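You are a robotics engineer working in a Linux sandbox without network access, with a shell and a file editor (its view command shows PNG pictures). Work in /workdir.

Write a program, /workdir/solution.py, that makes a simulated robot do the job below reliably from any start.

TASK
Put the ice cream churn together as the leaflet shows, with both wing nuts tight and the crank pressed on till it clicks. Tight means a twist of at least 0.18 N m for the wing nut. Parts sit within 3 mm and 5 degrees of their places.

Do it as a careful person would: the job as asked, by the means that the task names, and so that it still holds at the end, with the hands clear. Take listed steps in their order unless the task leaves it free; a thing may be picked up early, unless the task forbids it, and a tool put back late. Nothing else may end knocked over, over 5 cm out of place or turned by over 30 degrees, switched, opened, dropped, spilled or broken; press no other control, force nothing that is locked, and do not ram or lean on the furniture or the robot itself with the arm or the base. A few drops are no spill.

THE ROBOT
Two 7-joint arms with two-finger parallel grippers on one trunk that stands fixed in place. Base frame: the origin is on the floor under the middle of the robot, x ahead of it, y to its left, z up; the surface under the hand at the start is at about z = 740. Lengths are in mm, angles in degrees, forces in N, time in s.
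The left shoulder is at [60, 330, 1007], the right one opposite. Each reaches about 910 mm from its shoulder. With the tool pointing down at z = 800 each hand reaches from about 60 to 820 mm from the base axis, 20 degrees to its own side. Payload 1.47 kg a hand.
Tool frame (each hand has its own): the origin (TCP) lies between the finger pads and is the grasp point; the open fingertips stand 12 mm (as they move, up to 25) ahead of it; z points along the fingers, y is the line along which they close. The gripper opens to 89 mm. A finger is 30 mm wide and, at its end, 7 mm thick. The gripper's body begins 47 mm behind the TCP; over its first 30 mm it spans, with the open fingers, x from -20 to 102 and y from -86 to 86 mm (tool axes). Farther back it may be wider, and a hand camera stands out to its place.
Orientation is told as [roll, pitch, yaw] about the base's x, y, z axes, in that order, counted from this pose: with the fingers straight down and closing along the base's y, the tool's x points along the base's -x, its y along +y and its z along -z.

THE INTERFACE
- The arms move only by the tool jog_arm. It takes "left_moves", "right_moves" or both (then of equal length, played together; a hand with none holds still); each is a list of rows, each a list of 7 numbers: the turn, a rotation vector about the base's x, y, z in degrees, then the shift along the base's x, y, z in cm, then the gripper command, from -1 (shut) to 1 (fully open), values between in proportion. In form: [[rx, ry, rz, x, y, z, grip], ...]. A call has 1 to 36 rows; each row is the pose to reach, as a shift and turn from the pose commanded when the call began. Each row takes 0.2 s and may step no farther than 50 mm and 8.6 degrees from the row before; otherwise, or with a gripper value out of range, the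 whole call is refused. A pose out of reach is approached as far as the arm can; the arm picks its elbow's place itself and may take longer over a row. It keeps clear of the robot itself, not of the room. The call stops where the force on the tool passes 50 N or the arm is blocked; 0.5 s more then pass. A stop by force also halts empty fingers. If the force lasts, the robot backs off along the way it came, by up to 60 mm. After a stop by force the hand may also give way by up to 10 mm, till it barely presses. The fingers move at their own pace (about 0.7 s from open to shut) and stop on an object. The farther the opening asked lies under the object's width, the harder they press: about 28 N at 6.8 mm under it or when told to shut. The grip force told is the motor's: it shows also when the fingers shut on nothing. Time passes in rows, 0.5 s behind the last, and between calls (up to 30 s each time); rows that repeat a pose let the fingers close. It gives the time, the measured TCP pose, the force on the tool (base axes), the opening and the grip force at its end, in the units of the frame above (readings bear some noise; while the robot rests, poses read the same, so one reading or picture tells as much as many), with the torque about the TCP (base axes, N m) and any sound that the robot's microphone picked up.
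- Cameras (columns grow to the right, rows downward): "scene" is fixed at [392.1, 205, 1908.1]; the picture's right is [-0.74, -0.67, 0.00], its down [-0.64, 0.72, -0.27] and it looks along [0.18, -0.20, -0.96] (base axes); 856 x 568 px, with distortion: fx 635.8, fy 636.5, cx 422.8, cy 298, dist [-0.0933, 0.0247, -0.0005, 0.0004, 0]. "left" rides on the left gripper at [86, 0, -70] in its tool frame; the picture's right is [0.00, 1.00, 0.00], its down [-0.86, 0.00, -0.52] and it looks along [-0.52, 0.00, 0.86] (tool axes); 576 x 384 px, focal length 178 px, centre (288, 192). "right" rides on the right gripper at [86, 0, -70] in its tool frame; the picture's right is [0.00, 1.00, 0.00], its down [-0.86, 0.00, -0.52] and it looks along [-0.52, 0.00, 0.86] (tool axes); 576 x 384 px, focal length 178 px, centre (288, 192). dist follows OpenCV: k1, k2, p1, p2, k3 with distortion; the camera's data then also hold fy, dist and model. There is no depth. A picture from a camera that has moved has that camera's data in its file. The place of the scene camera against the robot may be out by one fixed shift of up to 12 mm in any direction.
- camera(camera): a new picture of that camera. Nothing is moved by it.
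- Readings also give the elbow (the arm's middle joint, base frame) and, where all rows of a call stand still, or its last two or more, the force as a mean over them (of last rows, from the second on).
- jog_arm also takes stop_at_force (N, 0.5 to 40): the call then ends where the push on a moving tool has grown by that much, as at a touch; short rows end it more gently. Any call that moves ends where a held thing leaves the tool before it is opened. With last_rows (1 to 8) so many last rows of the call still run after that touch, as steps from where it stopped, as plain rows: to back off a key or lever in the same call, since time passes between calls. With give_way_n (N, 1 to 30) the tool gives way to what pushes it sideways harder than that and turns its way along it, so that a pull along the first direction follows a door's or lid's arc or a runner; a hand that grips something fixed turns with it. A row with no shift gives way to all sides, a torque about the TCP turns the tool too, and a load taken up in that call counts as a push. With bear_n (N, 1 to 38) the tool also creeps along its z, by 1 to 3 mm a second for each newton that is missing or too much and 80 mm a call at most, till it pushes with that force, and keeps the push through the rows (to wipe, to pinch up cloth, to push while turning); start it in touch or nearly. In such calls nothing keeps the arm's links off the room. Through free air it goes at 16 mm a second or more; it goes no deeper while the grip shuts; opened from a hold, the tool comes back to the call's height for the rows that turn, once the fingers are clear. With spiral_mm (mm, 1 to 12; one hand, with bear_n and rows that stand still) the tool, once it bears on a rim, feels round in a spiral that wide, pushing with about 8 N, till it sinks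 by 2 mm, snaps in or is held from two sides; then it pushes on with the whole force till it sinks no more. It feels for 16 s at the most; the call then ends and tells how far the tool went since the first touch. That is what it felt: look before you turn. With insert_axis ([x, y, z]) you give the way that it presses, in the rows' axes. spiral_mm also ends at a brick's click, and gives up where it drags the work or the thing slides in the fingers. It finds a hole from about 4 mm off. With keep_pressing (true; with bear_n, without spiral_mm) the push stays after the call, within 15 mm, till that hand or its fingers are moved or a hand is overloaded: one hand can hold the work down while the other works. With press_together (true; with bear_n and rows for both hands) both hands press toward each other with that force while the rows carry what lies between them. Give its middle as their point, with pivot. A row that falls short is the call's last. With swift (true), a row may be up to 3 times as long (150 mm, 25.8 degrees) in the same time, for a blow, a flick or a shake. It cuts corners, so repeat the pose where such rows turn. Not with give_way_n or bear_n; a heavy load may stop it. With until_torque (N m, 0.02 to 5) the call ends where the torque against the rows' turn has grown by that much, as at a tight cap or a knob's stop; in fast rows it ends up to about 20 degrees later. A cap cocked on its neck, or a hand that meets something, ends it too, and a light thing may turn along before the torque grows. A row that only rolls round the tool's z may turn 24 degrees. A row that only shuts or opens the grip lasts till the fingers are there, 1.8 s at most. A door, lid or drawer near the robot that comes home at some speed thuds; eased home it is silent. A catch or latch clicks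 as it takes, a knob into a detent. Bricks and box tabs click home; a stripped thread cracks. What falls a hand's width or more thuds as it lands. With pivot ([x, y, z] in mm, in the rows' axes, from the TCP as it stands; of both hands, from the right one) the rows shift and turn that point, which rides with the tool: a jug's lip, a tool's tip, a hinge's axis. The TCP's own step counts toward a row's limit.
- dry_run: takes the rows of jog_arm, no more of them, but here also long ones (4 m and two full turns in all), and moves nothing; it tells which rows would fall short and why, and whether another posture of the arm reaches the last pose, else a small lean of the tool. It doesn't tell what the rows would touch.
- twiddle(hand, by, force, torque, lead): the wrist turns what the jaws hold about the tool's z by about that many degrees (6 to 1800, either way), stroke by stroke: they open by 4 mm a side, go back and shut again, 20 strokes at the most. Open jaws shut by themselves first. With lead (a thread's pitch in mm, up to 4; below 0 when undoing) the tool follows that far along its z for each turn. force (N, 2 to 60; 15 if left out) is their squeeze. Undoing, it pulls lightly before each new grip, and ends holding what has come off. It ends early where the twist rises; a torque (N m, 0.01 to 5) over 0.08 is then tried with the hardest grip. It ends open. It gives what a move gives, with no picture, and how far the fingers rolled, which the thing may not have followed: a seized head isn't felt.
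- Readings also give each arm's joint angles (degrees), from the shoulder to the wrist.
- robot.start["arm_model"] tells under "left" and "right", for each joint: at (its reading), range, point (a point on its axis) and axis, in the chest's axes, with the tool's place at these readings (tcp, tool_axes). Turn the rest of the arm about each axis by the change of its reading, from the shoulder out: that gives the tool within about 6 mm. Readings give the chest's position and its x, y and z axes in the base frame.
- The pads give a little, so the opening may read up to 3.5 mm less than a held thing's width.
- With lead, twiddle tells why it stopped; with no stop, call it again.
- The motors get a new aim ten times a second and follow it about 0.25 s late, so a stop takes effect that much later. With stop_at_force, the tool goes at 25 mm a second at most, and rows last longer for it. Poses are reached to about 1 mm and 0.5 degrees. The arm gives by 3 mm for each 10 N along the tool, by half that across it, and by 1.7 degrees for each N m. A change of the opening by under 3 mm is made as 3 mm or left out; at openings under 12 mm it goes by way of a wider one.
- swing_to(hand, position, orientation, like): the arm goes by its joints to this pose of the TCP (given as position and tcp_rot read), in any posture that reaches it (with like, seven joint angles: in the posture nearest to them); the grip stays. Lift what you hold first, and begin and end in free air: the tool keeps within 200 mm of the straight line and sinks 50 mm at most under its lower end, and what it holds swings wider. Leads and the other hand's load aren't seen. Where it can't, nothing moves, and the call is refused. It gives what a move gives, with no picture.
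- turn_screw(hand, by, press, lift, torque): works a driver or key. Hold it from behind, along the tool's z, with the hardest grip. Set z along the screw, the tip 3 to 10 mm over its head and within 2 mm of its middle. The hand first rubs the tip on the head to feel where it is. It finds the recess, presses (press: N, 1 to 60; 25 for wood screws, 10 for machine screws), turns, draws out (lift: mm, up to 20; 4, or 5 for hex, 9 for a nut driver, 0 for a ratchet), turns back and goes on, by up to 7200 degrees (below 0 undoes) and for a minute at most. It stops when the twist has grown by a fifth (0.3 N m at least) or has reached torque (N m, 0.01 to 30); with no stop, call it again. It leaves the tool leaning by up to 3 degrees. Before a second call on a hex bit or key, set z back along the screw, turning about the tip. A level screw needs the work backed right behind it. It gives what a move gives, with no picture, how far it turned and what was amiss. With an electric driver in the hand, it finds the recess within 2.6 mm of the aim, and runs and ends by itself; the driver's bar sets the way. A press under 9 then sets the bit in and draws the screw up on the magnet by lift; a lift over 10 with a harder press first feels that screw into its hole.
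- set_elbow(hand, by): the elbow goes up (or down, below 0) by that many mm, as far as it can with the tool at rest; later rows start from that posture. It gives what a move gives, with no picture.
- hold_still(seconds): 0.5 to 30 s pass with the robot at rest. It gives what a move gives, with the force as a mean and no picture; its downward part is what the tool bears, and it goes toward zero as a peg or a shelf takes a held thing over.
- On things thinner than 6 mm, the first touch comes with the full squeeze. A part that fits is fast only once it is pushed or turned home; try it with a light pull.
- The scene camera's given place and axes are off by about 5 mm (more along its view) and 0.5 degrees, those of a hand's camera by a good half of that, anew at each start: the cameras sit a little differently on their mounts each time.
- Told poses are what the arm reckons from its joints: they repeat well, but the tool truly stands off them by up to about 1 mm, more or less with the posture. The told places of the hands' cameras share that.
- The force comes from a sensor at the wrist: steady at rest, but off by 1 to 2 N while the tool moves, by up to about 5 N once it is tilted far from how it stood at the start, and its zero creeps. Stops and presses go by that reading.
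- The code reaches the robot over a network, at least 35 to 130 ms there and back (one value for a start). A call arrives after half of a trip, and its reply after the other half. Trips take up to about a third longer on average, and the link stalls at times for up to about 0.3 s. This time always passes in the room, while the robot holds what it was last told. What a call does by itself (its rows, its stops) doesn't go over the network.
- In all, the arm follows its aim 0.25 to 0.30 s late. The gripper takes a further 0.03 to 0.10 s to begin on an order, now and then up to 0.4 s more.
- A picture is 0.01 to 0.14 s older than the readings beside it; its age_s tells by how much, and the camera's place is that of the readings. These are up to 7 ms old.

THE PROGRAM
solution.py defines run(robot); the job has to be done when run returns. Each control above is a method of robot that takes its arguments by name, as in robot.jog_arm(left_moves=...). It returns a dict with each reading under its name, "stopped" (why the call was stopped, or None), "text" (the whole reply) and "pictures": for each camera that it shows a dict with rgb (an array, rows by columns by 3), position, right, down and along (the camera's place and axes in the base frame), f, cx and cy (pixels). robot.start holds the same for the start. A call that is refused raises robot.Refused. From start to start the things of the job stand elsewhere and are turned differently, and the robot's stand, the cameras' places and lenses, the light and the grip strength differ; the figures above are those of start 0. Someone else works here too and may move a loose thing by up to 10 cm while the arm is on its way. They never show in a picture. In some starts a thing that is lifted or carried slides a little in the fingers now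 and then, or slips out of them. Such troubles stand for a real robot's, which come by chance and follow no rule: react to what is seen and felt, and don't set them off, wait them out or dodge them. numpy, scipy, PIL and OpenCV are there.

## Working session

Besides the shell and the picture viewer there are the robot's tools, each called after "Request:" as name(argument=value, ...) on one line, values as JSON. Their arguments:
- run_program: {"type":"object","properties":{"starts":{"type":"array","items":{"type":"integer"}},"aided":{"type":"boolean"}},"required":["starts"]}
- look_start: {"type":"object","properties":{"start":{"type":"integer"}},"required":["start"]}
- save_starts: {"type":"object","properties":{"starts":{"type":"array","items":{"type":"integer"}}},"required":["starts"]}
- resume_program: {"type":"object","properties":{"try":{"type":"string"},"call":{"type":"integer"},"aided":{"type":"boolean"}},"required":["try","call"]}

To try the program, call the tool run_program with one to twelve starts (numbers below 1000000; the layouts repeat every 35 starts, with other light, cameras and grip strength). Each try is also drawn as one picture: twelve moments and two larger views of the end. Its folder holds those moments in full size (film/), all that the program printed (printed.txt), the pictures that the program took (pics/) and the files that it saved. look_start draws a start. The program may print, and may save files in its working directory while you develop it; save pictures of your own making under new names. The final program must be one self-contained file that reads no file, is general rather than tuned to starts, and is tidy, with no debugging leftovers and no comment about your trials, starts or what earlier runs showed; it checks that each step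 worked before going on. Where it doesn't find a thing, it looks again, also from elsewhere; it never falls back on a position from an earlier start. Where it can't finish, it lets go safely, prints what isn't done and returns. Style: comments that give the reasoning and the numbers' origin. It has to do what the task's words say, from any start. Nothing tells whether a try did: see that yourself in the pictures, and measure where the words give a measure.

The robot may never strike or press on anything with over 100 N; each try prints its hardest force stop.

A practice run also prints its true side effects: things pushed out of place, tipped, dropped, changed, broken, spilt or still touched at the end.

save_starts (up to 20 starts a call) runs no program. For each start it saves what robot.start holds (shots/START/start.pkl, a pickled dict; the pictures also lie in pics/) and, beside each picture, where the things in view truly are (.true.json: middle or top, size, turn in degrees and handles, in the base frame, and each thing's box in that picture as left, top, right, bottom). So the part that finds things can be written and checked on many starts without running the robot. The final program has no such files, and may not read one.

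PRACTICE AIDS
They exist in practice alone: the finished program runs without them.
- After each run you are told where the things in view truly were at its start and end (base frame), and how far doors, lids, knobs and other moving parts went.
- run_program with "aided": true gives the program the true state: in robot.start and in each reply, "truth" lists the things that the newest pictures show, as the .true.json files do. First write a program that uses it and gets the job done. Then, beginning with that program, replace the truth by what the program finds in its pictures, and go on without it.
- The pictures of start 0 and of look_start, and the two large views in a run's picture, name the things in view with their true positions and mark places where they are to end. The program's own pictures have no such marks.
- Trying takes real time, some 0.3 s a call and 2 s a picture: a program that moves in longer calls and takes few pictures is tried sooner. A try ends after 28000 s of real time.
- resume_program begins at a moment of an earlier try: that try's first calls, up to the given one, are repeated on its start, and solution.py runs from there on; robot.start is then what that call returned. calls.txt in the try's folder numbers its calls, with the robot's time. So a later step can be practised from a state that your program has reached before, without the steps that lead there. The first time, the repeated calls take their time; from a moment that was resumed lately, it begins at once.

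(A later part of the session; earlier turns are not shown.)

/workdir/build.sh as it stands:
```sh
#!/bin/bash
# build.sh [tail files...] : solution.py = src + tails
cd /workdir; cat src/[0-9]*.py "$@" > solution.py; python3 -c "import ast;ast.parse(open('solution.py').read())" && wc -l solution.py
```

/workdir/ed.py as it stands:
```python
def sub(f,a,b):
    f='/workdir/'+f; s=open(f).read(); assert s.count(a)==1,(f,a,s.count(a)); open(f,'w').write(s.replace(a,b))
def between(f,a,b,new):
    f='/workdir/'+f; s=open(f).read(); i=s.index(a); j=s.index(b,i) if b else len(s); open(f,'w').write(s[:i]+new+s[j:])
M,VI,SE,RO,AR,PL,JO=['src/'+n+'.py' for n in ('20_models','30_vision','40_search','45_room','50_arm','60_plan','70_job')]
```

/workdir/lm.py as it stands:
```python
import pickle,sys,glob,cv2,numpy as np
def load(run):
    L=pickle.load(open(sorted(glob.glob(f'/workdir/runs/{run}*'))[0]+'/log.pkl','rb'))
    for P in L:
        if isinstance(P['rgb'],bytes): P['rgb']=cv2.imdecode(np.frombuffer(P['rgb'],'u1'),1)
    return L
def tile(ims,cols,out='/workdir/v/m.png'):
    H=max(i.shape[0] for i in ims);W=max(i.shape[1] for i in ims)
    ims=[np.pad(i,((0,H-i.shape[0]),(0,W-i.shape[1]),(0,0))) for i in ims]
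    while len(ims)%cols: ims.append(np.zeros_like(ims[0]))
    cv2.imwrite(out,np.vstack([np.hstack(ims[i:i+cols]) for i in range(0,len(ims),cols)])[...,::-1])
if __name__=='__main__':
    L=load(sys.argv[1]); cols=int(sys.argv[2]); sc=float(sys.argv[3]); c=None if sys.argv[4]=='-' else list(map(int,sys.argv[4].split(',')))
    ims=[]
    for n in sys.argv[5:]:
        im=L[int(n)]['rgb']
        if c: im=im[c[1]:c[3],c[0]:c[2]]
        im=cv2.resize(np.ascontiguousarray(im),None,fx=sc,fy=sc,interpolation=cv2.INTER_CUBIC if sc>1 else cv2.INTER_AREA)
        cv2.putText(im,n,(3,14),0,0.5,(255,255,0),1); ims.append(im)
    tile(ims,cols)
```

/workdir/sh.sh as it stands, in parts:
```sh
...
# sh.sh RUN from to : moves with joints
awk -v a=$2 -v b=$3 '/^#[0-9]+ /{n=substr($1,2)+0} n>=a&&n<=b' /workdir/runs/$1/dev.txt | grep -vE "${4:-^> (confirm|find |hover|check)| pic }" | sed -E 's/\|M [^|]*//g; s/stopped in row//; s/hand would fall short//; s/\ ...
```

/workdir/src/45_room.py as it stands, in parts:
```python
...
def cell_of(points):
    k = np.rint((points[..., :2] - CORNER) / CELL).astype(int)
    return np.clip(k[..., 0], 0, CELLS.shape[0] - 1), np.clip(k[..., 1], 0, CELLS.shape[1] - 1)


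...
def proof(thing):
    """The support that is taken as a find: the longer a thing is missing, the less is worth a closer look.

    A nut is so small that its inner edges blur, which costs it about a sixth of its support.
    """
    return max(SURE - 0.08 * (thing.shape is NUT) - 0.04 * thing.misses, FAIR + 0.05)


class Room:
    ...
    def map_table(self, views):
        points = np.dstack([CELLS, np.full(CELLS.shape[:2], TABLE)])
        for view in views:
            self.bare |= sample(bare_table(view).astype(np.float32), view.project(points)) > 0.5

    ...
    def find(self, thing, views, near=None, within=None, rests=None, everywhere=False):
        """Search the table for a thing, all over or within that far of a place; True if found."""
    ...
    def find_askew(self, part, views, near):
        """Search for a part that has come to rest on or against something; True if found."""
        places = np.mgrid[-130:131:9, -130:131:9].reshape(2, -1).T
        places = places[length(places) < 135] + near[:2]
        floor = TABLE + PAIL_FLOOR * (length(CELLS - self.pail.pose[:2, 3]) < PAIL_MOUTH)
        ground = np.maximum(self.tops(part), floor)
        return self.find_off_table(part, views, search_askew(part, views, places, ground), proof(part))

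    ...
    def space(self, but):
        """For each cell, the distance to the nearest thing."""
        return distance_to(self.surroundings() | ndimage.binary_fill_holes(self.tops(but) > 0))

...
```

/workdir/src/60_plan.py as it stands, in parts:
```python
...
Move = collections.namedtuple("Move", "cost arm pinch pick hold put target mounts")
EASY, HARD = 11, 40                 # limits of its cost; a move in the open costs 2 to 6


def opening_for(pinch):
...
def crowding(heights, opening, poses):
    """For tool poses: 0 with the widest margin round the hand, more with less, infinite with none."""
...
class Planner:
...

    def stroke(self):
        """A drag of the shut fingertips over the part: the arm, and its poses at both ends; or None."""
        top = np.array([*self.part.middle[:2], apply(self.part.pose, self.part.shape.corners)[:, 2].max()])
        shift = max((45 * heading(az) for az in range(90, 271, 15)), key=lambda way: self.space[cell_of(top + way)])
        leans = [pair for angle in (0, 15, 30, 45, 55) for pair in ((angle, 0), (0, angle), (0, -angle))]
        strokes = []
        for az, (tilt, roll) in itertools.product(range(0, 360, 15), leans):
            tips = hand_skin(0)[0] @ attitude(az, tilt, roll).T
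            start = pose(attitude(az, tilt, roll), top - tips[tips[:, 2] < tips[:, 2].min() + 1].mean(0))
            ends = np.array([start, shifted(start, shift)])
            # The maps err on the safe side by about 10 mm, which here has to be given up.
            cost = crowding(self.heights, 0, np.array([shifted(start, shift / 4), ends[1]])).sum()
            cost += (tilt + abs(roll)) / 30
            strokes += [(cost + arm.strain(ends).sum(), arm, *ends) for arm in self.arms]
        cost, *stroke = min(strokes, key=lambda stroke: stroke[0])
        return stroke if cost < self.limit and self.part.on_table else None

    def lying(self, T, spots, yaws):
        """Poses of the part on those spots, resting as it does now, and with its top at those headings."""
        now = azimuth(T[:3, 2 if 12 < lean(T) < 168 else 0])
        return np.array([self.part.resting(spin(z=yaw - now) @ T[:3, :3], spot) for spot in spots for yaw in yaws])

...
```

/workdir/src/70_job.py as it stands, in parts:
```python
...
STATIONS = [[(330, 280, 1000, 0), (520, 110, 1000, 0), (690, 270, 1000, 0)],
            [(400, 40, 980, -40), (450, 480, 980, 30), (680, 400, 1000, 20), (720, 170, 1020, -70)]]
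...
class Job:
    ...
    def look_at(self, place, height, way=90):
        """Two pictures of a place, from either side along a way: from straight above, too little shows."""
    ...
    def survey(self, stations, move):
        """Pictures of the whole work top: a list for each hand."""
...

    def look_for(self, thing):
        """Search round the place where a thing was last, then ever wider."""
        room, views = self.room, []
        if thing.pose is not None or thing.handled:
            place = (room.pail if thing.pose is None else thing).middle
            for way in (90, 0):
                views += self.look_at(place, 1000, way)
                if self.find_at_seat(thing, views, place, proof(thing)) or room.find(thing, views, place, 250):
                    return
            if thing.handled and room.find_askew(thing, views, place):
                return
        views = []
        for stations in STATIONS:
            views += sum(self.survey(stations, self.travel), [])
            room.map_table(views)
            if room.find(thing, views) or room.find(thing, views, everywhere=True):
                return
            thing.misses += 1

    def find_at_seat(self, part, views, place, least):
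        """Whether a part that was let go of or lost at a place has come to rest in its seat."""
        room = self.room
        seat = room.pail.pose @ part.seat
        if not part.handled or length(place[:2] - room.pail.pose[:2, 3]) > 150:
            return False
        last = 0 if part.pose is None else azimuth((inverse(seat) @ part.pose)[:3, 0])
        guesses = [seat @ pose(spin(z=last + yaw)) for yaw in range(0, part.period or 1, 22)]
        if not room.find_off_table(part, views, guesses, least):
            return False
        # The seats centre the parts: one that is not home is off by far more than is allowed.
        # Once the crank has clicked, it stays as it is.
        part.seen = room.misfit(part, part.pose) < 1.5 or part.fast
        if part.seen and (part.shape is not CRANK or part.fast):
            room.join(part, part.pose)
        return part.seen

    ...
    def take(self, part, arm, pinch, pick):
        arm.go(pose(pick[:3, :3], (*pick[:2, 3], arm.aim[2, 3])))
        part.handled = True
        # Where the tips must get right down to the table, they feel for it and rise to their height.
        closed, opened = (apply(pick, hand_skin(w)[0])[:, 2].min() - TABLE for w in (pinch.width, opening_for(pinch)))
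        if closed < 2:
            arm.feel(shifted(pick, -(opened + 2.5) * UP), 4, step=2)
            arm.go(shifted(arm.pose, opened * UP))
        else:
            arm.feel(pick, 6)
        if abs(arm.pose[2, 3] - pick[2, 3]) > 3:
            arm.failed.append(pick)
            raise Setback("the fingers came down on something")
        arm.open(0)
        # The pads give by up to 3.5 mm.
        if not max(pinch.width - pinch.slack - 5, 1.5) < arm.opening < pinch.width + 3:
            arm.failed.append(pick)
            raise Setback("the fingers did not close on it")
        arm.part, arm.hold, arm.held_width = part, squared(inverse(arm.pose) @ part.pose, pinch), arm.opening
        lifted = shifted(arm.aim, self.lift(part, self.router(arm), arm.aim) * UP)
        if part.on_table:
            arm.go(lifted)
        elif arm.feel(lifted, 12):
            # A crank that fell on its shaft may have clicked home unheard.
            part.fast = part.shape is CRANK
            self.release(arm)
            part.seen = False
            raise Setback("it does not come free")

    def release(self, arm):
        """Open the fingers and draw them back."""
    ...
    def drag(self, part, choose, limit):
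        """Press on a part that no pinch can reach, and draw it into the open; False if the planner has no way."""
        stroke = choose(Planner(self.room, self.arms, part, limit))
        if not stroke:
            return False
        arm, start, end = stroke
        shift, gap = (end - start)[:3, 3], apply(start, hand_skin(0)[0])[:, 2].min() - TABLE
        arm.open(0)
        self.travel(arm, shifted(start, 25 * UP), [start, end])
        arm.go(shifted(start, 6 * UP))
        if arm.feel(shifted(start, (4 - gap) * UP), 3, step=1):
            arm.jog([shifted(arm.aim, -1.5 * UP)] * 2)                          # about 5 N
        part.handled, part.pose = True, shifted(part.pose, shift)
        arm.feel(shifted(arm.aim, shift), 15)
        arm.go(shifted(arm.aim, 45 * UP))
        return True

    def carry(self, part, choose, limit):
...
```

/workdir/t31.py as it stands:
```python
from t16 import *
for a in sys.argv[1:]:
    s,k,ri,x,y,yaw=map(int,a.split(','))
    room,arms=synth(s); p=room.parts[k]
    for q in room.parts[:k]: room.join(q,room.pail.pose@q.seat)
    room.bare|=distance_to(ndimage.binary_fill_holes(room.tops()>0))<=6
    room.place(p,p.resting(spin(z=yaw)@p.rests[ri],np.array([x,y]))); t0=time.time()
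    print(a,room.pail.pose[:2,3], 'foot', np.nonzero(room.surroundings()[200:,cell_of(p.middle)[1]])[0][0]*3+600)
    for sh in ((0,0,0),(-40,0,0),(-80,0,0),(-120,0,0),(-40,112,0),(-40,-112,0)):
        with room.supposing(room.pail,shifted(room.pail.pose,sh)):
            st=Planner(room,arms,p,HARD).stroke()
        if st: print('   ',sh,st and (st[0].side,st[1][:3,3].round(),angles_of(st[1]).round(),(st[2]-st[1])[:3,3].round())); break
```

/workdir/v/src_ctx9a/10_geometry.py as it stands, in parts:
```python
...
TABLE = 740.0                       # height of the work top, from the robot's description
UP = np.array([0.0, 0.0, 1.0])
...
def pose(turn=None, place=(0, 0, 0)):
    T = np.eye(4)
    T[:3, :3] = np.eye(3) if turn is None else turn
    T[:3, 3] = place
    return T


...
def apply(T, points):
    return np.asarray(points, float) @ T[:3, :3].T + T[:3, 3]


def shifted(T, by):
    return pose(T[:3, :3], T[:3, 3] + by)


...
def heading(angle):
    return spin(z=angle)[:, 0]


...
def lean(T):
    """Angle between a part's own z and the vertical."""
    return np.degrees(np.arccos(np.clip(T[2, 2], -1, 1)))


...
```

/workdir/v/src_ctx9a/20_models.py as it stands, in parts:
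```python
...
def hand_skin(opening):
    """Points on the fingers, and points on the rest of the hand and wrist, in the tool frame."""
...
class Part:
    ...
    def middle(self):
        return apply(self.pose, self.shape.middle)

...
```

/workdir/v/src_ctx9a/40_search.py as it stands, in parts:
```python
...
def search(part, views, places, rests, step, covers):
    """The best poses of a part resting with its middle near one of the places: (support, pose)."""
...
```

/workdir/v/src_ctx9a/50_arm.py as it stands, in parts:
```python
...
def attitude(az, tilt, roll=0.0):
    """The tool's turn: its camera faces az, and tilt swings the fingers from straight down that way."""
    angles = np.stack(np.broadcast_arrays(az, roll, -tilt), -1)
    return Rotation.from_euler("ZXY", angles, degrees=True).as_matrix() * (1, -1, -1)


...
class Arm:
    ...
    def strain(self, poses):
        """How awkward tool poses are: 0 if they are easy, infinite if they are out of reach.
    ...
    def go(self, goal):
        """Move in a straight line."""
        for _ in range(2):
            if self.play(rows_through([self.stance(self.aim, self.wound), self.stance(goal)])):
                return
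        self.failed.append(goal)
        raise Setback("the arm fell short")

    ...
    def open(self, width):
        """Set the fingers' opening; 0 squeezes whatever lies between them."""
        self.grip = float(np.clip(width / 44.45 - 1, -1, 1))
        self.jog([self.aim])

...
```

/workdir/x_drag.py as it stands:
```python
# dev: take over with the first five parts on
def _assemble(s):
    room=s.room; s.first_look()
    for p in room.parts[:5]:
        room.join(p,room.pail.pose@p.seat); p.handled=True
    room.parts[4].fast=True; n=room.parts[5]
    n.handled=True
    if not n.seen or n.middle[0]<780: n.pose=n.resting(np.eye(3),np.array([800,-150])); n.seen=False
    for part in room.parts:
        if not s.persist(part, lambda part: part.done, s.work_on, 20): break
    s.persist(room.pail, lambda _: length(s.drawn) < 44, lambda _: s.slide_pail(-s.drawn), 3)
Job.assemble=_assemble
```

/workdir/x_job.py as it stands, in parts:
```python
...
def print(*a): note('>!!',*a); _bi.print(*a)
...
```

View /workdir/v/m.png

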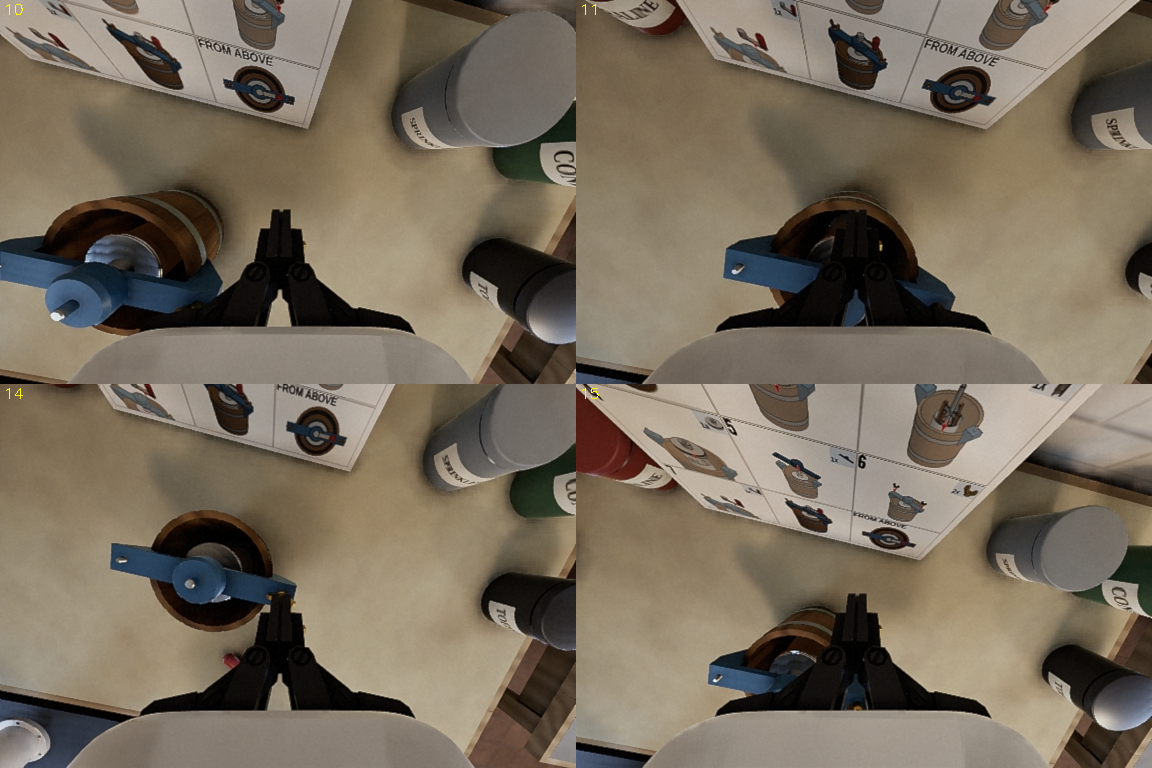

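```bash
cd /workdir; export OMP_NUM_THREADS=1; PYTHONPATH=. python3 - <<'E'
from ed import *
between(PL,'''    def stroke(self):''','''    def lying(self, T, spots, yaws):''','''    def stroke(self):
        """A drag of one fingertip over the part: the arm, and its poses at both ends; or None."""
        top = np.array([*self.part.middle[:2], apply(self.part.pose, self.part.shape.corners)[:, 2].max()])
        shift = max((45 * heading(az) for az in range(90, 271, 15)), key=lambda way: self.space[cell_of(top + way)])
        strokes = []
        for az, tilt, roll in itertools.product(range(0, 360, 15), (0, 15, 30, 45, 55), (8, 20, 35, 45, -8, -20, -35, -45)):
            tips = hand_skin(AJAR)[0] @ attitude(az, tilt, roll).T
            start = pose(attitude(az, tilt, roll), top - tips[tips[:, 2] < tips[:, 2].min() + 2].mean(0))
            ends = np.array([start, shifted(start, shift)])
            # The maps err on the safe side by about 10 mm, which here has to be given up.
            cost = crowding(self.heights, AJAR, np.array([shifted(start, shift / 4), ends[1]])).sum()
            strokes += [(cost + (tilt + abs(roll)) / 30 + arm.strain(ends).sum(), arm, *ends) for arm in self.arms]
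        cost, *stroke = min(strokes, key=lambda stroke: stroke[0])
        return stroke if cost < self.limit and self.part.on_table else None

''')
sub(PL,'''        for az, tilt, roll in itertools.product(range(0, 360, 15), (0, 15, 30, 45, 55), (8, 20, 35, 45, -8, -20, -35, -45)):
''','''        for az, tilt, roll in itertools.product(range(0, 360, 15), range(0, 61, 15), range(-49, 50, 14)):
''')
sub(PL,'''EASY, HARD = 11, 40                 # limits of its cost; a move in the open costs 2 to 6
''','''EASY, HARD = 11, 40                 # limits of its cost; a move in the open costs 2 to 6
AJAR = 12                           # the opening for a drag: shut fingers would wedge between a nut's wings
''')
sub(JO,'''apply(start, hand_skin(0)[0])[:, 2].min() - TABLE
        arm.open(0)
''','''apply(start, hand_skin(AJAR)[0])[:, 2].min() - TABLE
        arm.open(AJAR)
''')
sub(JO,'''        arm.go(shifted(arm.aim, 45 * UP))
        return True
''','''        self.release(arm)
        return True
''')
E
./build.sh devtail.py x_job.py x_drag.py;  timeout 300 python3 t31.py 29,5,4,809,-155,-54 0,5,3,859,-352,30 29,5,0,812,-100,0 29,5,0,808,-100,90 9,4,0,905,-50,90 9,4,0,905,-150,90 9,4,0,905,100,90 0,4,0,855,0,90 0,4,0,855,-100,90; python3 lm.py 031_start204 2 1 - 32 33 34 35; grep -n "def search_askew" -B2 -A40 src/40_search.py
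```

```text
2254 solution.py
29,5,4,809,-155,-54 [ 605. -100.] foot 825
    (0, 0, 0) ('right', array([ 800., -158.,  791.]), array([60., 45.,  7.]), array([-43., -12.,   0.]))
0,5,3,859,-352,30 [655.   0.] foot 888
    (0, 0, 0) ('right', array([ 845., -345.,  783.]), array([-0., 60.,  7.]), array([-45.,   0.,   0.]))
29,5,0,812,-100,0 [ 605. -100.] foot 837
    (-40, 0, 0) ('left', array([799., -92., 780.]), array([-60.,  60.,  -7.]), array([-45.,   0.,   0.]))
29,5,0,808,-100,90 [ 605. -100.] foot 825
    (-40, 0, 0) ('right', array([804., -95., 783.]), array([45., 30.,  7.]), array([-45.,   0.,   0.]))
9,4,0,905,-50,90 [705. -50.] foot 921
9,4,0,905,-150,90 [705. -50.] foot 921
    (0, 0, 0) ('right', array([ 891., -155.,  780.]), array([45., 60.,  7.]), array([-43.,  12.,   0.]))
9,4,0,905,100,90 [705. -50.] foot 921
    (0, 0, 0) ('left', array([890.,  97., 780.]), array([-15.,  60.,  -7.]), array([-43.,  12.,   0.]))
0,4,0,855,0,90 [655.   0.] foot 873
    (-120, 0, 0) ('left', array([849.,   3., 784.]), array([-30.,  45., -21.]), array([-45.,   0.,   0.]))
0,4,0,855,-100,90 [655.   0.] foot 873
    (0, 0, 0) ('right', array([ 841., -105.,  780.]), array([45., 60.,  7.]), array([-45.,   0.,   0.]))
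185-
186-
187:def search_askew(part, views, places, ground):
188-    """Likely poses of a part in any attitude, let down onto a height map with its middle over the places."""
189-    shape, random = part.shape, np.random.default_rng(0)
190-    masks, guesses = [view.clear for view in views], []
191-    points = shape.skin[::len(shape.skin) // 100] - shape.middle
192-    for way, yaw in itertools.product(shape.aspects[0], range(0, part.period or 1, 30)):
193-        turn = spin(z=azimuth(way)) @ spin(y=np.degrees(np.arccos(way[2]))) @ spin(z=yaw)
194-        turned = points @ turn.T
195-        heights = (ground[cell_of(places[:, None] + turned[:, :2])] - turned[:, 2]).max(1)
196-        guesses += guesses_at(shape, turn, np.c_[places, heights], views, masks, 14, 3)
197-    # The best are shaken by less and less, and the best of those kept.
198-    for count, step in ((60, 11), (30, 8), (20, 5), (12, 3)):
199-        guesses = [guess for T in distinct(part, guesses, count, 12) for shake in range(10)
200-                   for guess in guesses_at(shape, spin(*random.normal(0, 0.7 * step * (shake > 0), 3)) @ T[:3, :3],
201-                                           apply(T, shape.middle) + random.normal(0, 0.6 * step, (80, 3)),
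202-                                           views, masks, step, 1)]
203-    return distinct(part, guesses, 10, 8)
```

View /workdir/v/m.png

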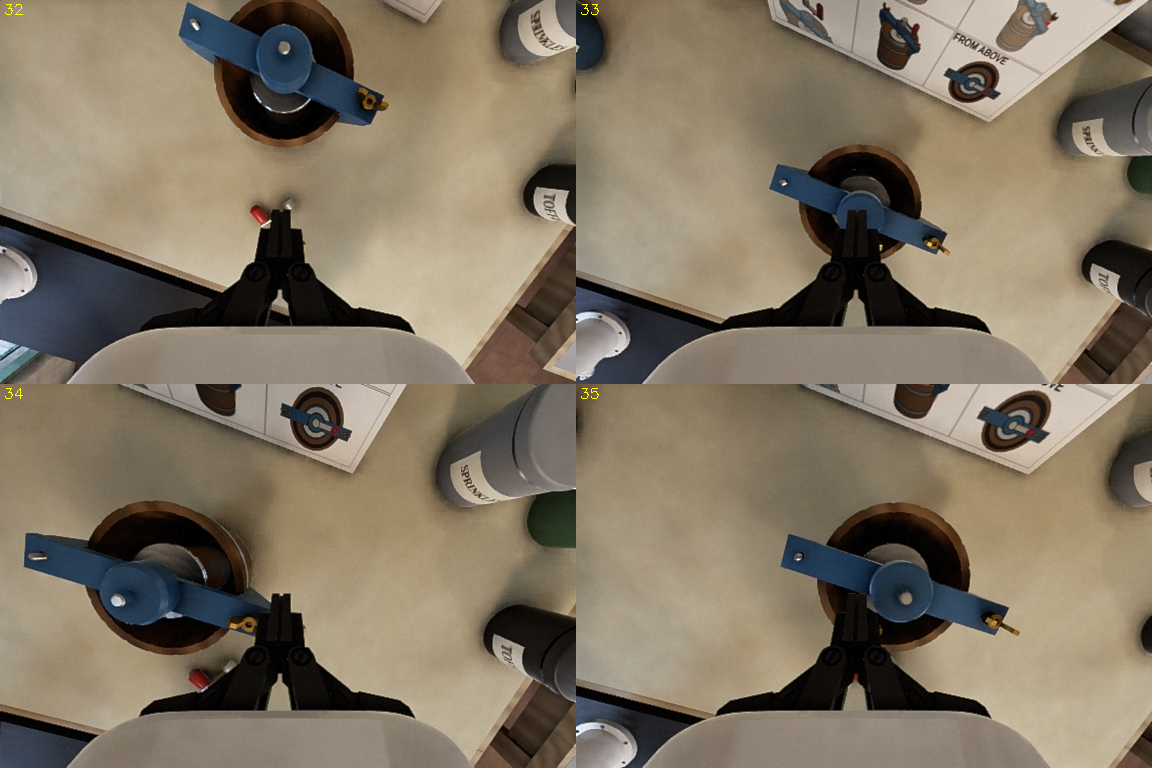

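```bash
cd /workdir; grep -h "find_off_table .*nut True" runs/02[6-9]*/dev.txt runs/030*/dev.txt | python3 -c "
import sys,re
one=[];
for l in sys.stdin:
    m=re.search(r'n(\d+) \((.*?)\) yaw\S+ lean(\S+) ([\d. ]+?)( err (.*))?\s*(\[.*)?$',l)
    a=list(map(float,m[4].split()))
    if len(a)==1: one.append(a[0])
    else: print(m[1],m[2],m[3],a,m[6])
import numpy as np; print(len(one),np.percentile(one,[0,5,25,50,75]))
"; grep -h "find_off_table .* True" runs/02[5-9]*/dev.txt runs/030*/dev.txt | grep -v nut | grep -E "n(10|[1-9]) .* [0-9.]+ [0-9.]+ [0-9.]+ [0-9.]+ err" | cut -c18-130 | head -40; cat src/40_search.py | sed -n 1,120p
```

```text
6 656.0 -196.7 889.5 0.9 [0.56, 0.71] -0.0 0.5 -1.4 t0 y11 
10 639.7 58.7 745.3 42.7 [0.6, 0.6, 0.54, 0.56] -0.7 0.0 1.4 t48 y-151 
6 601.6 143.9 890.3 2.0 [0.69, 0.7] 0.2 -0.1 -0.5 t0 y69 
6 606.2 -196.2 891.4 0.4 [0.69, 0.66] 0.1 0.9 0.6 t0 y175 
6 655.0 47.5 891.0 3.8 [0.51, 0.61] 0.2 -0.2 0.1 t0 y-164 
6 604.9 195.0 891.6 0.5 [0.64, 0.62] -0.2 -1.0 0.7 t0 y4 
6 654.6 93.8 889.9 1.0 [0.73, 0.68] -0.5 -0.0 -0.9 t0 y60 
6 654.5 94.4 890.8 1.2 [0.72, 0.66] -0.6 0.6 -0.1 t0 y60 
6 654.8 -96.8 890.5 1.5 [0.69, 0.67] -0.4 -0.0 -0.3 t0 y116 
6 654.8 -97.1 890.2 1.2 [0.7, 0.6] -0.4 -0.1 -0.6 t0 y116 
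6 657.8 98.2 890.5 1.0 [0.56, 0.54] -0.2 -0.0 -0.3 t0 y-12 
9 604.8 -198.8 890.5 1.3 [0.67, 0.64] -1.0 -0.7 -0.4 t0 y144 
9 603.7 -5.5 890.9 0.4 [0.65, 0.66] -0.2 -0.6 0.0 t0 y128 
9 605.4 -3.9 889.4 1.2 [0.65, 0.68] -0.4 -0.0 -1.5 t0 y-26 
10 500.3 164.3 751.6 128.6 [0.56, 0.51, 0.54, 0.48] 0.3 -0.1 -1.3 t113 y113 
10 500.3 164.3 750.7 126.9 [0.57, 0.53, 0.56, 0.5] 0.4 0.1 -2.0 t113 y113 
1 500.2 -140.3 744.0 89.4 [0.71, 0.69] -0.3 -0.6 -1.9 t113 y110 
9 605.1 96.5 890.8 1.6 [0.79, 0.74] 0.1 0.2 -0.0 t0 y-10 
9 656.7 -197.4 890.5 1.5 [0.6, 0.62] -0.3 -0.1 -0.4 t0 y3 
9 690.2 2.1 890.2 0.6 [0.66, 0.61] 0.2 1.0 -0.7 t0 y155 
9 656.9 -247.6 890.7 0.4 [0.47, 0.47, 0.58, 0.56] -1.1 0.3 -0.2 t0 y3 
10 521.9 -206.5 741.8 49.0 [0.44, 0.47, 0.45, 0.36] -0.1 0.8 -2.9 t48 y-45 
9 662.0 -99.2 889.7 0.7 [0.69, 0.69] -0.9 -0.2 -1.1 t0 y144 
9 657.1 47.3 890.3 1.1 [0.67, 0.79] -0.7 0.3 -0.6 t0 y18 
9 658.1 -48.3 890.4 0.8 [0.64, 0.63] 0.9 -0.3 -0.5 t0 y18 
9 658.2 -48.1 889.7 1.4 [0.66, 0.69] -1.0 0.1 -1.1 t0 y41 
9 661.0 -48.6 889.8 0.7 [0.6, 0.6] 0.1 0.3 -1.1 t0 y-33 
9 668.0 203.7 892.0 0.5 [0.5, 0.39] -0.1 -0.4 1.2 t0 y1 
9 657.2 -48.0 890.1 0.8 [0.72, 0.77] 0.0 -0.0 -0.8 t0 y167 
9 605.2 147.8 890.5 1.4 [0.71, 0.66] -0.8 0.6 -0.4 t0 y-56 
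9 658.2 -97.8 890.4 0.7 [0.59, 0.56] 0.1 0.3 -0.5 t0 y152 
9 650.8 95.3 890.0 1.6 [0.59, 0.57] 0.0 -0.5 -0.9 t0 y21 
65 [0.52  0.592 0.64  0.67  0.7  ]
lid True n10 (627.4 137.6 876.9) yaw-83 lean163.7 0.89 0.88 0.97 0.83 err -0.4 4.2 -14.1 t15 y-139 
lid True n10 (361.2 -56.5 762.4) yaw-117 lean85.3 0.52 0.55 0.47 0.60 err 51.1 -543.8 -257.6 t171 y53 
lid True n10 (192.8 -84.4 771.8) yaw-163 lean111.9 0.62 0.63 0.63 0.54 err -94.6 -564.5 -253.8 t171 y53 
lid True n10 (181.8 -261.0 777.1) yaw-148 lean101.4 0.56 0.75 0.77 0.50 err -105.0 -741.0 -246.3 t170 y53 
lid True n10 (202.9 -396.4 761.6) yaw177 lean71.2 0.75 0.46 0.72 0.83 err -107.9 -876.6 -255.4 t170 y53 
lid True n10 (206.6 -272.4 771.9) yaw-178 lean71.4 0.75 0.47 0.79 0.76 err -104.3 -752.4 -245.2 t170 y53 
lid True n10 (204.9 -198.8 767.7) yaw-148 lean71.2 0.81 0.44 0.79 0.64 err -105.9 -678.8 -249.3 t169 y53 
lid True n10 (174.3 -308.8 768.8) yaw-169 lean103.8 0.74 0.77 0.70 0.64 err -112.6 -788.7 -255.2 t169 y53 
lid True n10 (207.5 -203.5 771.7) yaw-168 lean70.3 0.74 0.74 0.76 0.84 err -102.3 -683.5 -245.1 t168 y53 
lid True n10 (604.5 -53.1 876.2) yaw-75 lean163.2 0.89 0.88 0.85 0.85 err -0.5 4.5 -13.8 t17 y-53 
crank True n10 (780.1 -16.7 870.4) yaw-116 lean63.6 0.77 0.48 0.35 0.00 err 134.4 -34.6 87.4 t92 y8 
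bridge True n10 (625.0 -27.7 870.9) yaw90 lean20.6 0.88 0.85 0.91 0.88 err -0.4 -0.7 -0.5 t21 y90 
dasher True n10 (594.1 74.1 876.8) yaw-13 lean83.7 0.62 0.67 0.64 0.62 err 0.3 -0.3 -0.5 t83 y-14 [2s]
dasher True n10 (680.7 155.3 870.1) yaw-57 lean89.5 0.72 0.85 0.83 0.83 err 0.1 -0.6 -0.2 t89 y-57 [2s]
bridge True n10 (687.9 72.5 887.1) yaw114 lean109.3 0.88 0.82 0.89 0.82 err -0.4 -0.6 -0.8 t109 y-66 
can True n10 (613.1 -77.5 799.5) yaw9 lean76.6 0.93 0.95 0.97 0.90 err 0.1 0.3 0.6 t76 y55 
dasher True n10 (657.1 -107.8 862.4) yaw5 lean70.6 0.72 0.79 0.82 0.81 err -0.4 1.2 -0.7 t70 y48 [2s]
lid True n10 (771.6 -88.3 835.7) yaw-5 lean60.0 0.68 0.53 0.00 0.38 err 156.4 19.1 35.9 t95 y-145 
dasher True n10 (723.8 -7.2 864.4) yaw-69 lean85.8 0.67 0.79 0.79 0.70 err -0.3 -1.4 -0.5 t85 y-38 [3s]
crank True n10 (607.5 49.9 910.1) yaw-80 lean2.3 0.65 0.62 0.80 0.44 err 0.5 -0.4 1.8 t0 y-78 
crank True n10 (606.1 48.1 905.7) yaw-78 lean1.5 0.68 0.74 0.79 0.74 err -0.7 -0.8 -0.6 t0 y-78 
crank True n10 (604.0 48.1 905.7) yaw-78 lean1.2 0.70 0.74 0.77 0.78 err -0.4 -0.8 -0.7 t0 y-79 
crank True n10 (604.1 49.4 905.9) yaw-78 lean1.6 0.71 0.70 0.81 0.76 err -0.1 -0.4 -0.5 t0 y-78 
crank True n10 (603.7 49.2 905.9) yaw-78 lean1.2 0.72 0.74 0.76 0.79 err 0.2 -0.7 -0.6 t0 y-78 
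crank True n10 (603.2 50.3 906.0) yaw-78 lean1.6 0.70 0.68 0.83 0.69 err 0.2 -0.4 -0.3 t0 y-77 
crank True n10 (601.3 51.6 905.4) yaw-75 lean1.3 0.70 0.68 0.76 0.77 err 0.2 -1.0 -0.9 t0 y-76 
crank True n10 (599.8 52.9 905.8) yaw-75 lean1.5 0.71 0.74 0.79 0.75 err -0.3 -0.7 -0.6 t0 y-76 
can True n10 (595.8 -113.1 763.1) yaw98 lean19.5 0.89 0.99 0.94 0.96 err -0.7 -0.4 -0.3 t20 y22 


# ---------------------------------------------------------------- finding things

def near_work(view):
    """Pixels that look at the stretch of work top right in front of the robot."""
    x, y, _ = view.on_table().transpose(2, 0, 1)
    return (view.clear > 0) & (np.abs(x - 540) < 210) & (np.abs(y) < 450)


def table_colour(views):
    """The work top's colour in one camera: that of most plain pixels."""
    plain = [near_work(v) & (cv2.GaussianBlur(v.tensor[..., 2], (0, 0), 2) < 0.012 ** 2) for v in views]
    return np.median(np.vstack([v.colour[p] for v, p in zip(views, plain)]), axis=0).astype(np.float32)


def bare_table(view):
    """Pixels of bare work top: plain, of its hue, and broadly joined to the stretch near the robot."""
    if "bare" not in view.cache:
        light, red, yellow = (view.colour - view.table_colour).transpose(2, 0, 1)
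        tint = cv2.GaussianBlur(view.colour[..., 1:], (0, 0), 1.2)
        tint_change = sum(cv2.Sobel(tint, -1, *d, scale=1 / 8) ** 2 for d in ((1, 0), (0, 1))).sum(2)
        # Shadows are softer than any outline, and they hardly change the tint.
        plain = (view.tensor[..., 2] < 0.04 ** 2) & (tint_change < 0.016 ** 2) & (view.clear > 0)
        plain &= (np.abs(red) < 0.19) & (np.abs(yellow) < 0.25) & (light > -1.4)
        patches, _ = ndimage.label(ndimage.binary_erosion(plain, iterations=5, border_value=1))
        sizes = np.bincount(patches[near_work(view)], minlength=1)
        broad = np.isin(patches, np.nonzero(sizes[1:] > 500)[0] + 1)
        view.cache["bare"] = ndimage.binary_dilation(broad, iterations=9, mask=plain)
    return view.cache["bare"]


def rough_scores(shape, turn, places, view, clear, step):
    """How well the shape, so turned, suits the view with its origin at each place; NaN if unseen."""
    ways, edges, faces = shape.aspects
    middles = places + turn @ shape.middle
    aspect = (((view.eye - middles) @ turn) @ ways.T).argmax(1)
    R = (view.to_camera[:3, :3] @ turn).astype(np.float32)
    origins = apply(view.to_camera, places).astype(np.float32)[:, None]

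    def rays(points):
        q = (points.astype(np.float32) @ R.T)[aspect] + origins
        return q[..., :2] / np.maximum(q[..., 2:], 5)

    ray = rays(shape.edge[edges])
    tangent = (shape.tangent[edges].astype(np.float32) @ R.T)[aspect]
    tx, ty = (tangent[..., i] - ray[..., i] * tangent[..., 2] for i in (0, 1))
    blur = np.clip(round(0.3 * step / np.median(view.pixel_size(middles)), 0), 1, 4)
    pixels = ray * view.focal + view.centre
    field, seen = sample(view.edge_field(blur), pixels), sample(clear, pixels)
    agrees = (field[..., 0] * (ty * ty - tx * tx) - field[..., 1] * 2 * tx * ty) / (tx * tx + ty * ty + 1e-9)
    outline = (agrees * seen).sum(1) / np.maximum(seen.sum(1), 1)

    pixels = rays(shape.face[faces]) * view.focal + view.centre
    shown = sample(clear, pixels)
    colour = sum((sample(view.likeness(m), pixels) * (shape.material[faces] == m)[aspect] * shown).sum(1)
                 for m in set(shape.material)) / np.maximum(shown.sum(1), 1)
    return np.where(seen.mean(1) > 0.6, outline + 0.6 * colour, np.nan)


def agreement(shape, T, view, covers=()):
    """Share of the shape's edges that the picture has, its colours' likeness, and the share in view."""
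    points, tangents = outline_in(view, shape, T, covers)
    if len(points) < 10:
        return 0.0, 0.0, 0.0
    eye = apply(inverse(T), view.eye)
    shown = len(points) / len(shape.visible_edges(eye))
    tangents = tangents @ T[:3, :3].T
    points = apply(T, points)
    offset, strength = view.find_edges(*normals_in(view, points, tangents), 1.5)
    weight = length(np.cross(tangents, unit(points - view.eye)))
    edges = np.average(ramp(strength, 1.5, 6) * ramp(np.abs(offset), 1.4, 0.5), weights=weight)
    k = shape.visible_faces(eye)
    k = k[view.sees(apply(T, shape.face[k]))]
    for cover, place in covers:
        k = k[~cover.hides(apply(inverse(place) @ T, shape.face[k]), apply(inverse(place), view.eye))]
    pixels, materials = view.project(apply(T, shape.face[k])), shape.material[k]
    colours = [sample(view.likeness(m), pixels[materials == m]).mean()
               for m in set(materials) if (materials == m).mean() > 0.03]
    return edges, min(colours, default=0.0), shown


def support(shape, T, views, covers=(), expected=False):
    """How well the pictures bear out a pose (0 to 1), from the best two that show it; None if none does.

    Where the thing is expected, its edges are enough. Elsewhere, its colours and most of it must show.
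    """
    marks = [edges * (1 if expected else ramp(colour, 0.05, 0.4) * ramp(shown, 0.2, 0.8)) for edges, colour, shown
             in (agreement(shape, T, view, covers) for view in views) if shown > 0.5]
    return np.mean(sorted(marks)[-2:]) if marks else None


def fit_on_table(part, T, views, covers=()):
    """Refine place and heading. The height gives a little, as the arm's own reckoning may be off."""
    T = part.resting(T[:3, :3], apply(T, part.shape.middle))
    return fit(part.shape, T, views, [30, 30, 0.3, 0.01, 0.01, 20], covers=covers)


def settle(part, T, views, covers=()):
    """The same for a part that may have rocked: let it tip freely, then lay it on the nearest rest."""
    if sum(rest[2] @ T[2, :3] > 0.87 for rest in part.rests) > 1:           # within 30 degrees
        T = fit(part.shape, T, views, [30, 30, 0.3, 12, 12, 20], covers=covers)
        rest = max(part.rests, key=lambda rest: rest[2] @ T[2, :3])
        turn = spin(z=turn_of(T[:3, :3] @ rest.T)[2]) @ rest
        T = part.resting(turn, apply(T, part.shape.middle))
    return fit_on_table(part, T, views, covers)


def mouth_vote(T, view, covers):
    """Above 0 if the can's ends look as the pose has them, below 0 if they look swapped.

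    Its open end is darker than the work top by 1.1 or more in the logarithm, its bottom by 0.65 at most.
    """
    vote = 0.0
    for z, side in ((105, 1), (0, -1)):
        points = apply(T, lathe([(8, z), (17, z), (26, z)], facets=12))
        facing = side * unit(view.eye - points[0]) @ T[:3, 2]
        shown = view.sees(points)
        for cover, place in covers:
            shown &= ~cover.hides(apply(inverse(place), points), apply(inverse(place), view.eye))
```

```bash
cd /workdir; export OMP_NUM_THREADS=1; PYTHONPATH=. python3 - <<'E'
from ed import *
between(JO,'''    def look_for(self, thing):''','''    def find_at_seat(self, part, views, place, least):''','''    def look_for(self, thing):
        """Search round the place where a thing was last, then ever wider."""
        room, near, wide = self.room, [], []
        if thing.pose is not None or thing.handled:
            place = (room.pail if thing.pose is None else thing).middle
            for way in (90, 0):
                near += self.look_at(place, 1000, way)
                if self.find_at_seat(thing, near, place, proof(thing)) or room.find(thing, near, place, 250):
                    return
        for stations in STATIONS:
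            wide += sum(self.survey(stations, self.travel), [])
            room.map_table(wide)
            # The freer a search, the likelier a false find: so the plain one comes first.
            if (room.find(thing, wide) or (thing.handled and room.find_askew(thing, near, place))
                    or room.find(thing, wide, everywhere=True)):
                return
            thing.misses += 1

''')
E
./build.sh devtail.py x_job.py x_drag.py
```

```text
2253 solution.py
```

Request:
resume_program(try="030_start204", call=313, aided=true)

```text
start 204: the program ran to its end; ended at 2826 s after 1139 calls; force stops 0; side effects: none; picture: runs/032_start204/film.png
truly, at the start (base frame, mm): cream can middle [676.0, 77.0, 792.0], turned 27.0 degrees; dasher middle [676.0, 196.0, 809.0], turned -77.0 degrees; can lid middle [475.0, 169.0, 752.0], turned -5.0 degrees; gear bridge middle [726.0, -397.0, 761.0], turned 96.0 degrees; wing nut middle [734.0, -177.0, 747.0], turned -131.0 degrees; wing nut middle [500.0, -259.0, 747.0], turned 133.0 degrees; crank middle [419.0, -151.0, 752.0], turned 147.0 degrees; wafer tin middle [665.0, 460.0, 800.0], turned -62.0 degrees; ice cream pail middle [605.0, -100.0, 816.0], turned -90.0 degrees
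truly, at the end (base frame, mm): cream can middle [590.0, -106.0, 804.0], turned 14.0 degrees; can lid middle [590.0, -106.0, 861.0], turned 5.0 degrees; gear bridge middle [590.0, -107.0, 898.0], turned 107.0 degrees; wing nut middle [617.0, -199.0, 896.0], turned 101.0 degrees; crank middle [419.0, -151.0, 752.0], turned 147.0 degrees; wafer tin middle [665.0, 460.0, 800.0], turned -62.0 degrees
left wing nut: a closer look does not bear out the find
left wing nut: it has been moved
left wing nut: it has been moved
left wing nut: the fingers did not close on it
left wing nut: a closer look does not bear out the find
left wing nut: the fingers did not close on it
left wing nut: the fingers did not close on it
left wing nut: the left wing nut is not to be seen
left wing nut: there is no way to reach it
Not done: the left wing nut is not on; the crank is not on
```

```bash
cd /workdir; grep -n "drag True" runs/032_start204/dev.txt; grep -v "^#[0-9]* dry" runs/032_start204/dev.txt | sed -n 36,130p | sed -e 's/|M [^|]*//' -e 's/|J [^|]*|/|/' | awk 'NR<20 || /^>/' | grep -v "confirm pail" | cut -c1-150 | head -70;  python3 lm.py 032_start204 2 1 - 10 11 12 14
```

```text
52:> drag True 
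#28 pic 9 right 
> confirm left wing nut True max0.54 last0.53 d -0.0 0.1 0.0 err -2.2 0.2 0.1 t0 y-54 
> find left wing nut False max0.53 last0.22 w(12,)  [3s]
> plan left wing nut L11 NONE 
> make_way False [4s]
> plan left wing nut L40 NONE 
> make_way False [4s]
#29 640 r 1 |p 721.4 -93.3 940.6|a 13.5 20.2 -0.3|F -0.6 0.4 0.0|o 12.0|  
#31 644 r 11 |p 802.9 -150.8 817.2|a 60.3 30.2 6.9|F -0.4 0.2 -0.1|o 12.0|  
#32 645 r 2 |p 802.5 -151.0 798.6|a 60.3 30.2 6.8|F -0.9 0.0 -0.1|o 12.0|  
#33 651 r 24 {'stop_at_force': 3}|p 803.3 -151.6 777.4|a 60.3 30.2 6.8|F -0.7 0.5 0.5|o 12.9| stopped in row 24 (right hand): FORCE;  
#34 652 r 2 |p 802.5 -150.7 777.3|a 60.2 30.2 6.7|F -0.6 0.8 2.0|o 12.9|  
#35 655 r 12 {'stop_at_force': 15}|p 759.3 -162.8 776.4|a 60.2 30.3 6.7|F 0.6 0.7 2.7|o 12.9|  
#36 656 r 1 |p 758.2 -162.1 776.6|a 60.3 30.3 6.7|F -0.9 1.4 3.0|o 30.3|  
#37 657 r 3 |p 755.4 -173.9 819.4|a 60.2 30.3 6.7|F -0.4 0.2 -0.4|o 30.3|  
> drag True 
> advance ===== left wing nut #37
#39 660 r 10 |p 712.9 -260.0 940.7|a 12.8 20.0 0.1|F -0.4 0.5 -0.3|o 30.3|  
> confirm left wing nut False max0.15 last0.15 d 0.0 0.0 0.0 err 87.3 -43.4 -164.9 t13 y-106 
> look_for ===== left wing nut #43
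> find left wing nut False max0.00 last0.00 w(250,)  [3s]
> find left wing nut False max0.40 last0.27 w(250,)  [4s]
> find left wing nut False max0.22 last0.04 w()  [8s]
> find_off_table left wing nut False n10  
> find left wing nut False max0.31 last0.16 w()  [26s]
> find left wing nut False max0.25 last0.05 w()  [15s]
> find_off_table left wing nut True n10 (648.8 -160.3 833.1) yaw47 lean29.6 0.26 0.37 0.43 0.44 err 48.3 38.3 -53.2 t0 y84 
> find_off_table left wing nut False n1  
> confirm left wing nut False max-1.00 last-1.00 d 0.0 0.0 0.0 err 48.3 38.3 -53.2 t0 y84 
> confirm crank True max0.78 last0.78 d 0.3 -0.3 -0.2 err -1.5 1.7 0.0 t88 y147 
> look_for ===== left wing nut #113
> find_off_table left wing nut False n9  
> find left wing nut False max0.00 last0.00 w(250,)  [3s]
```

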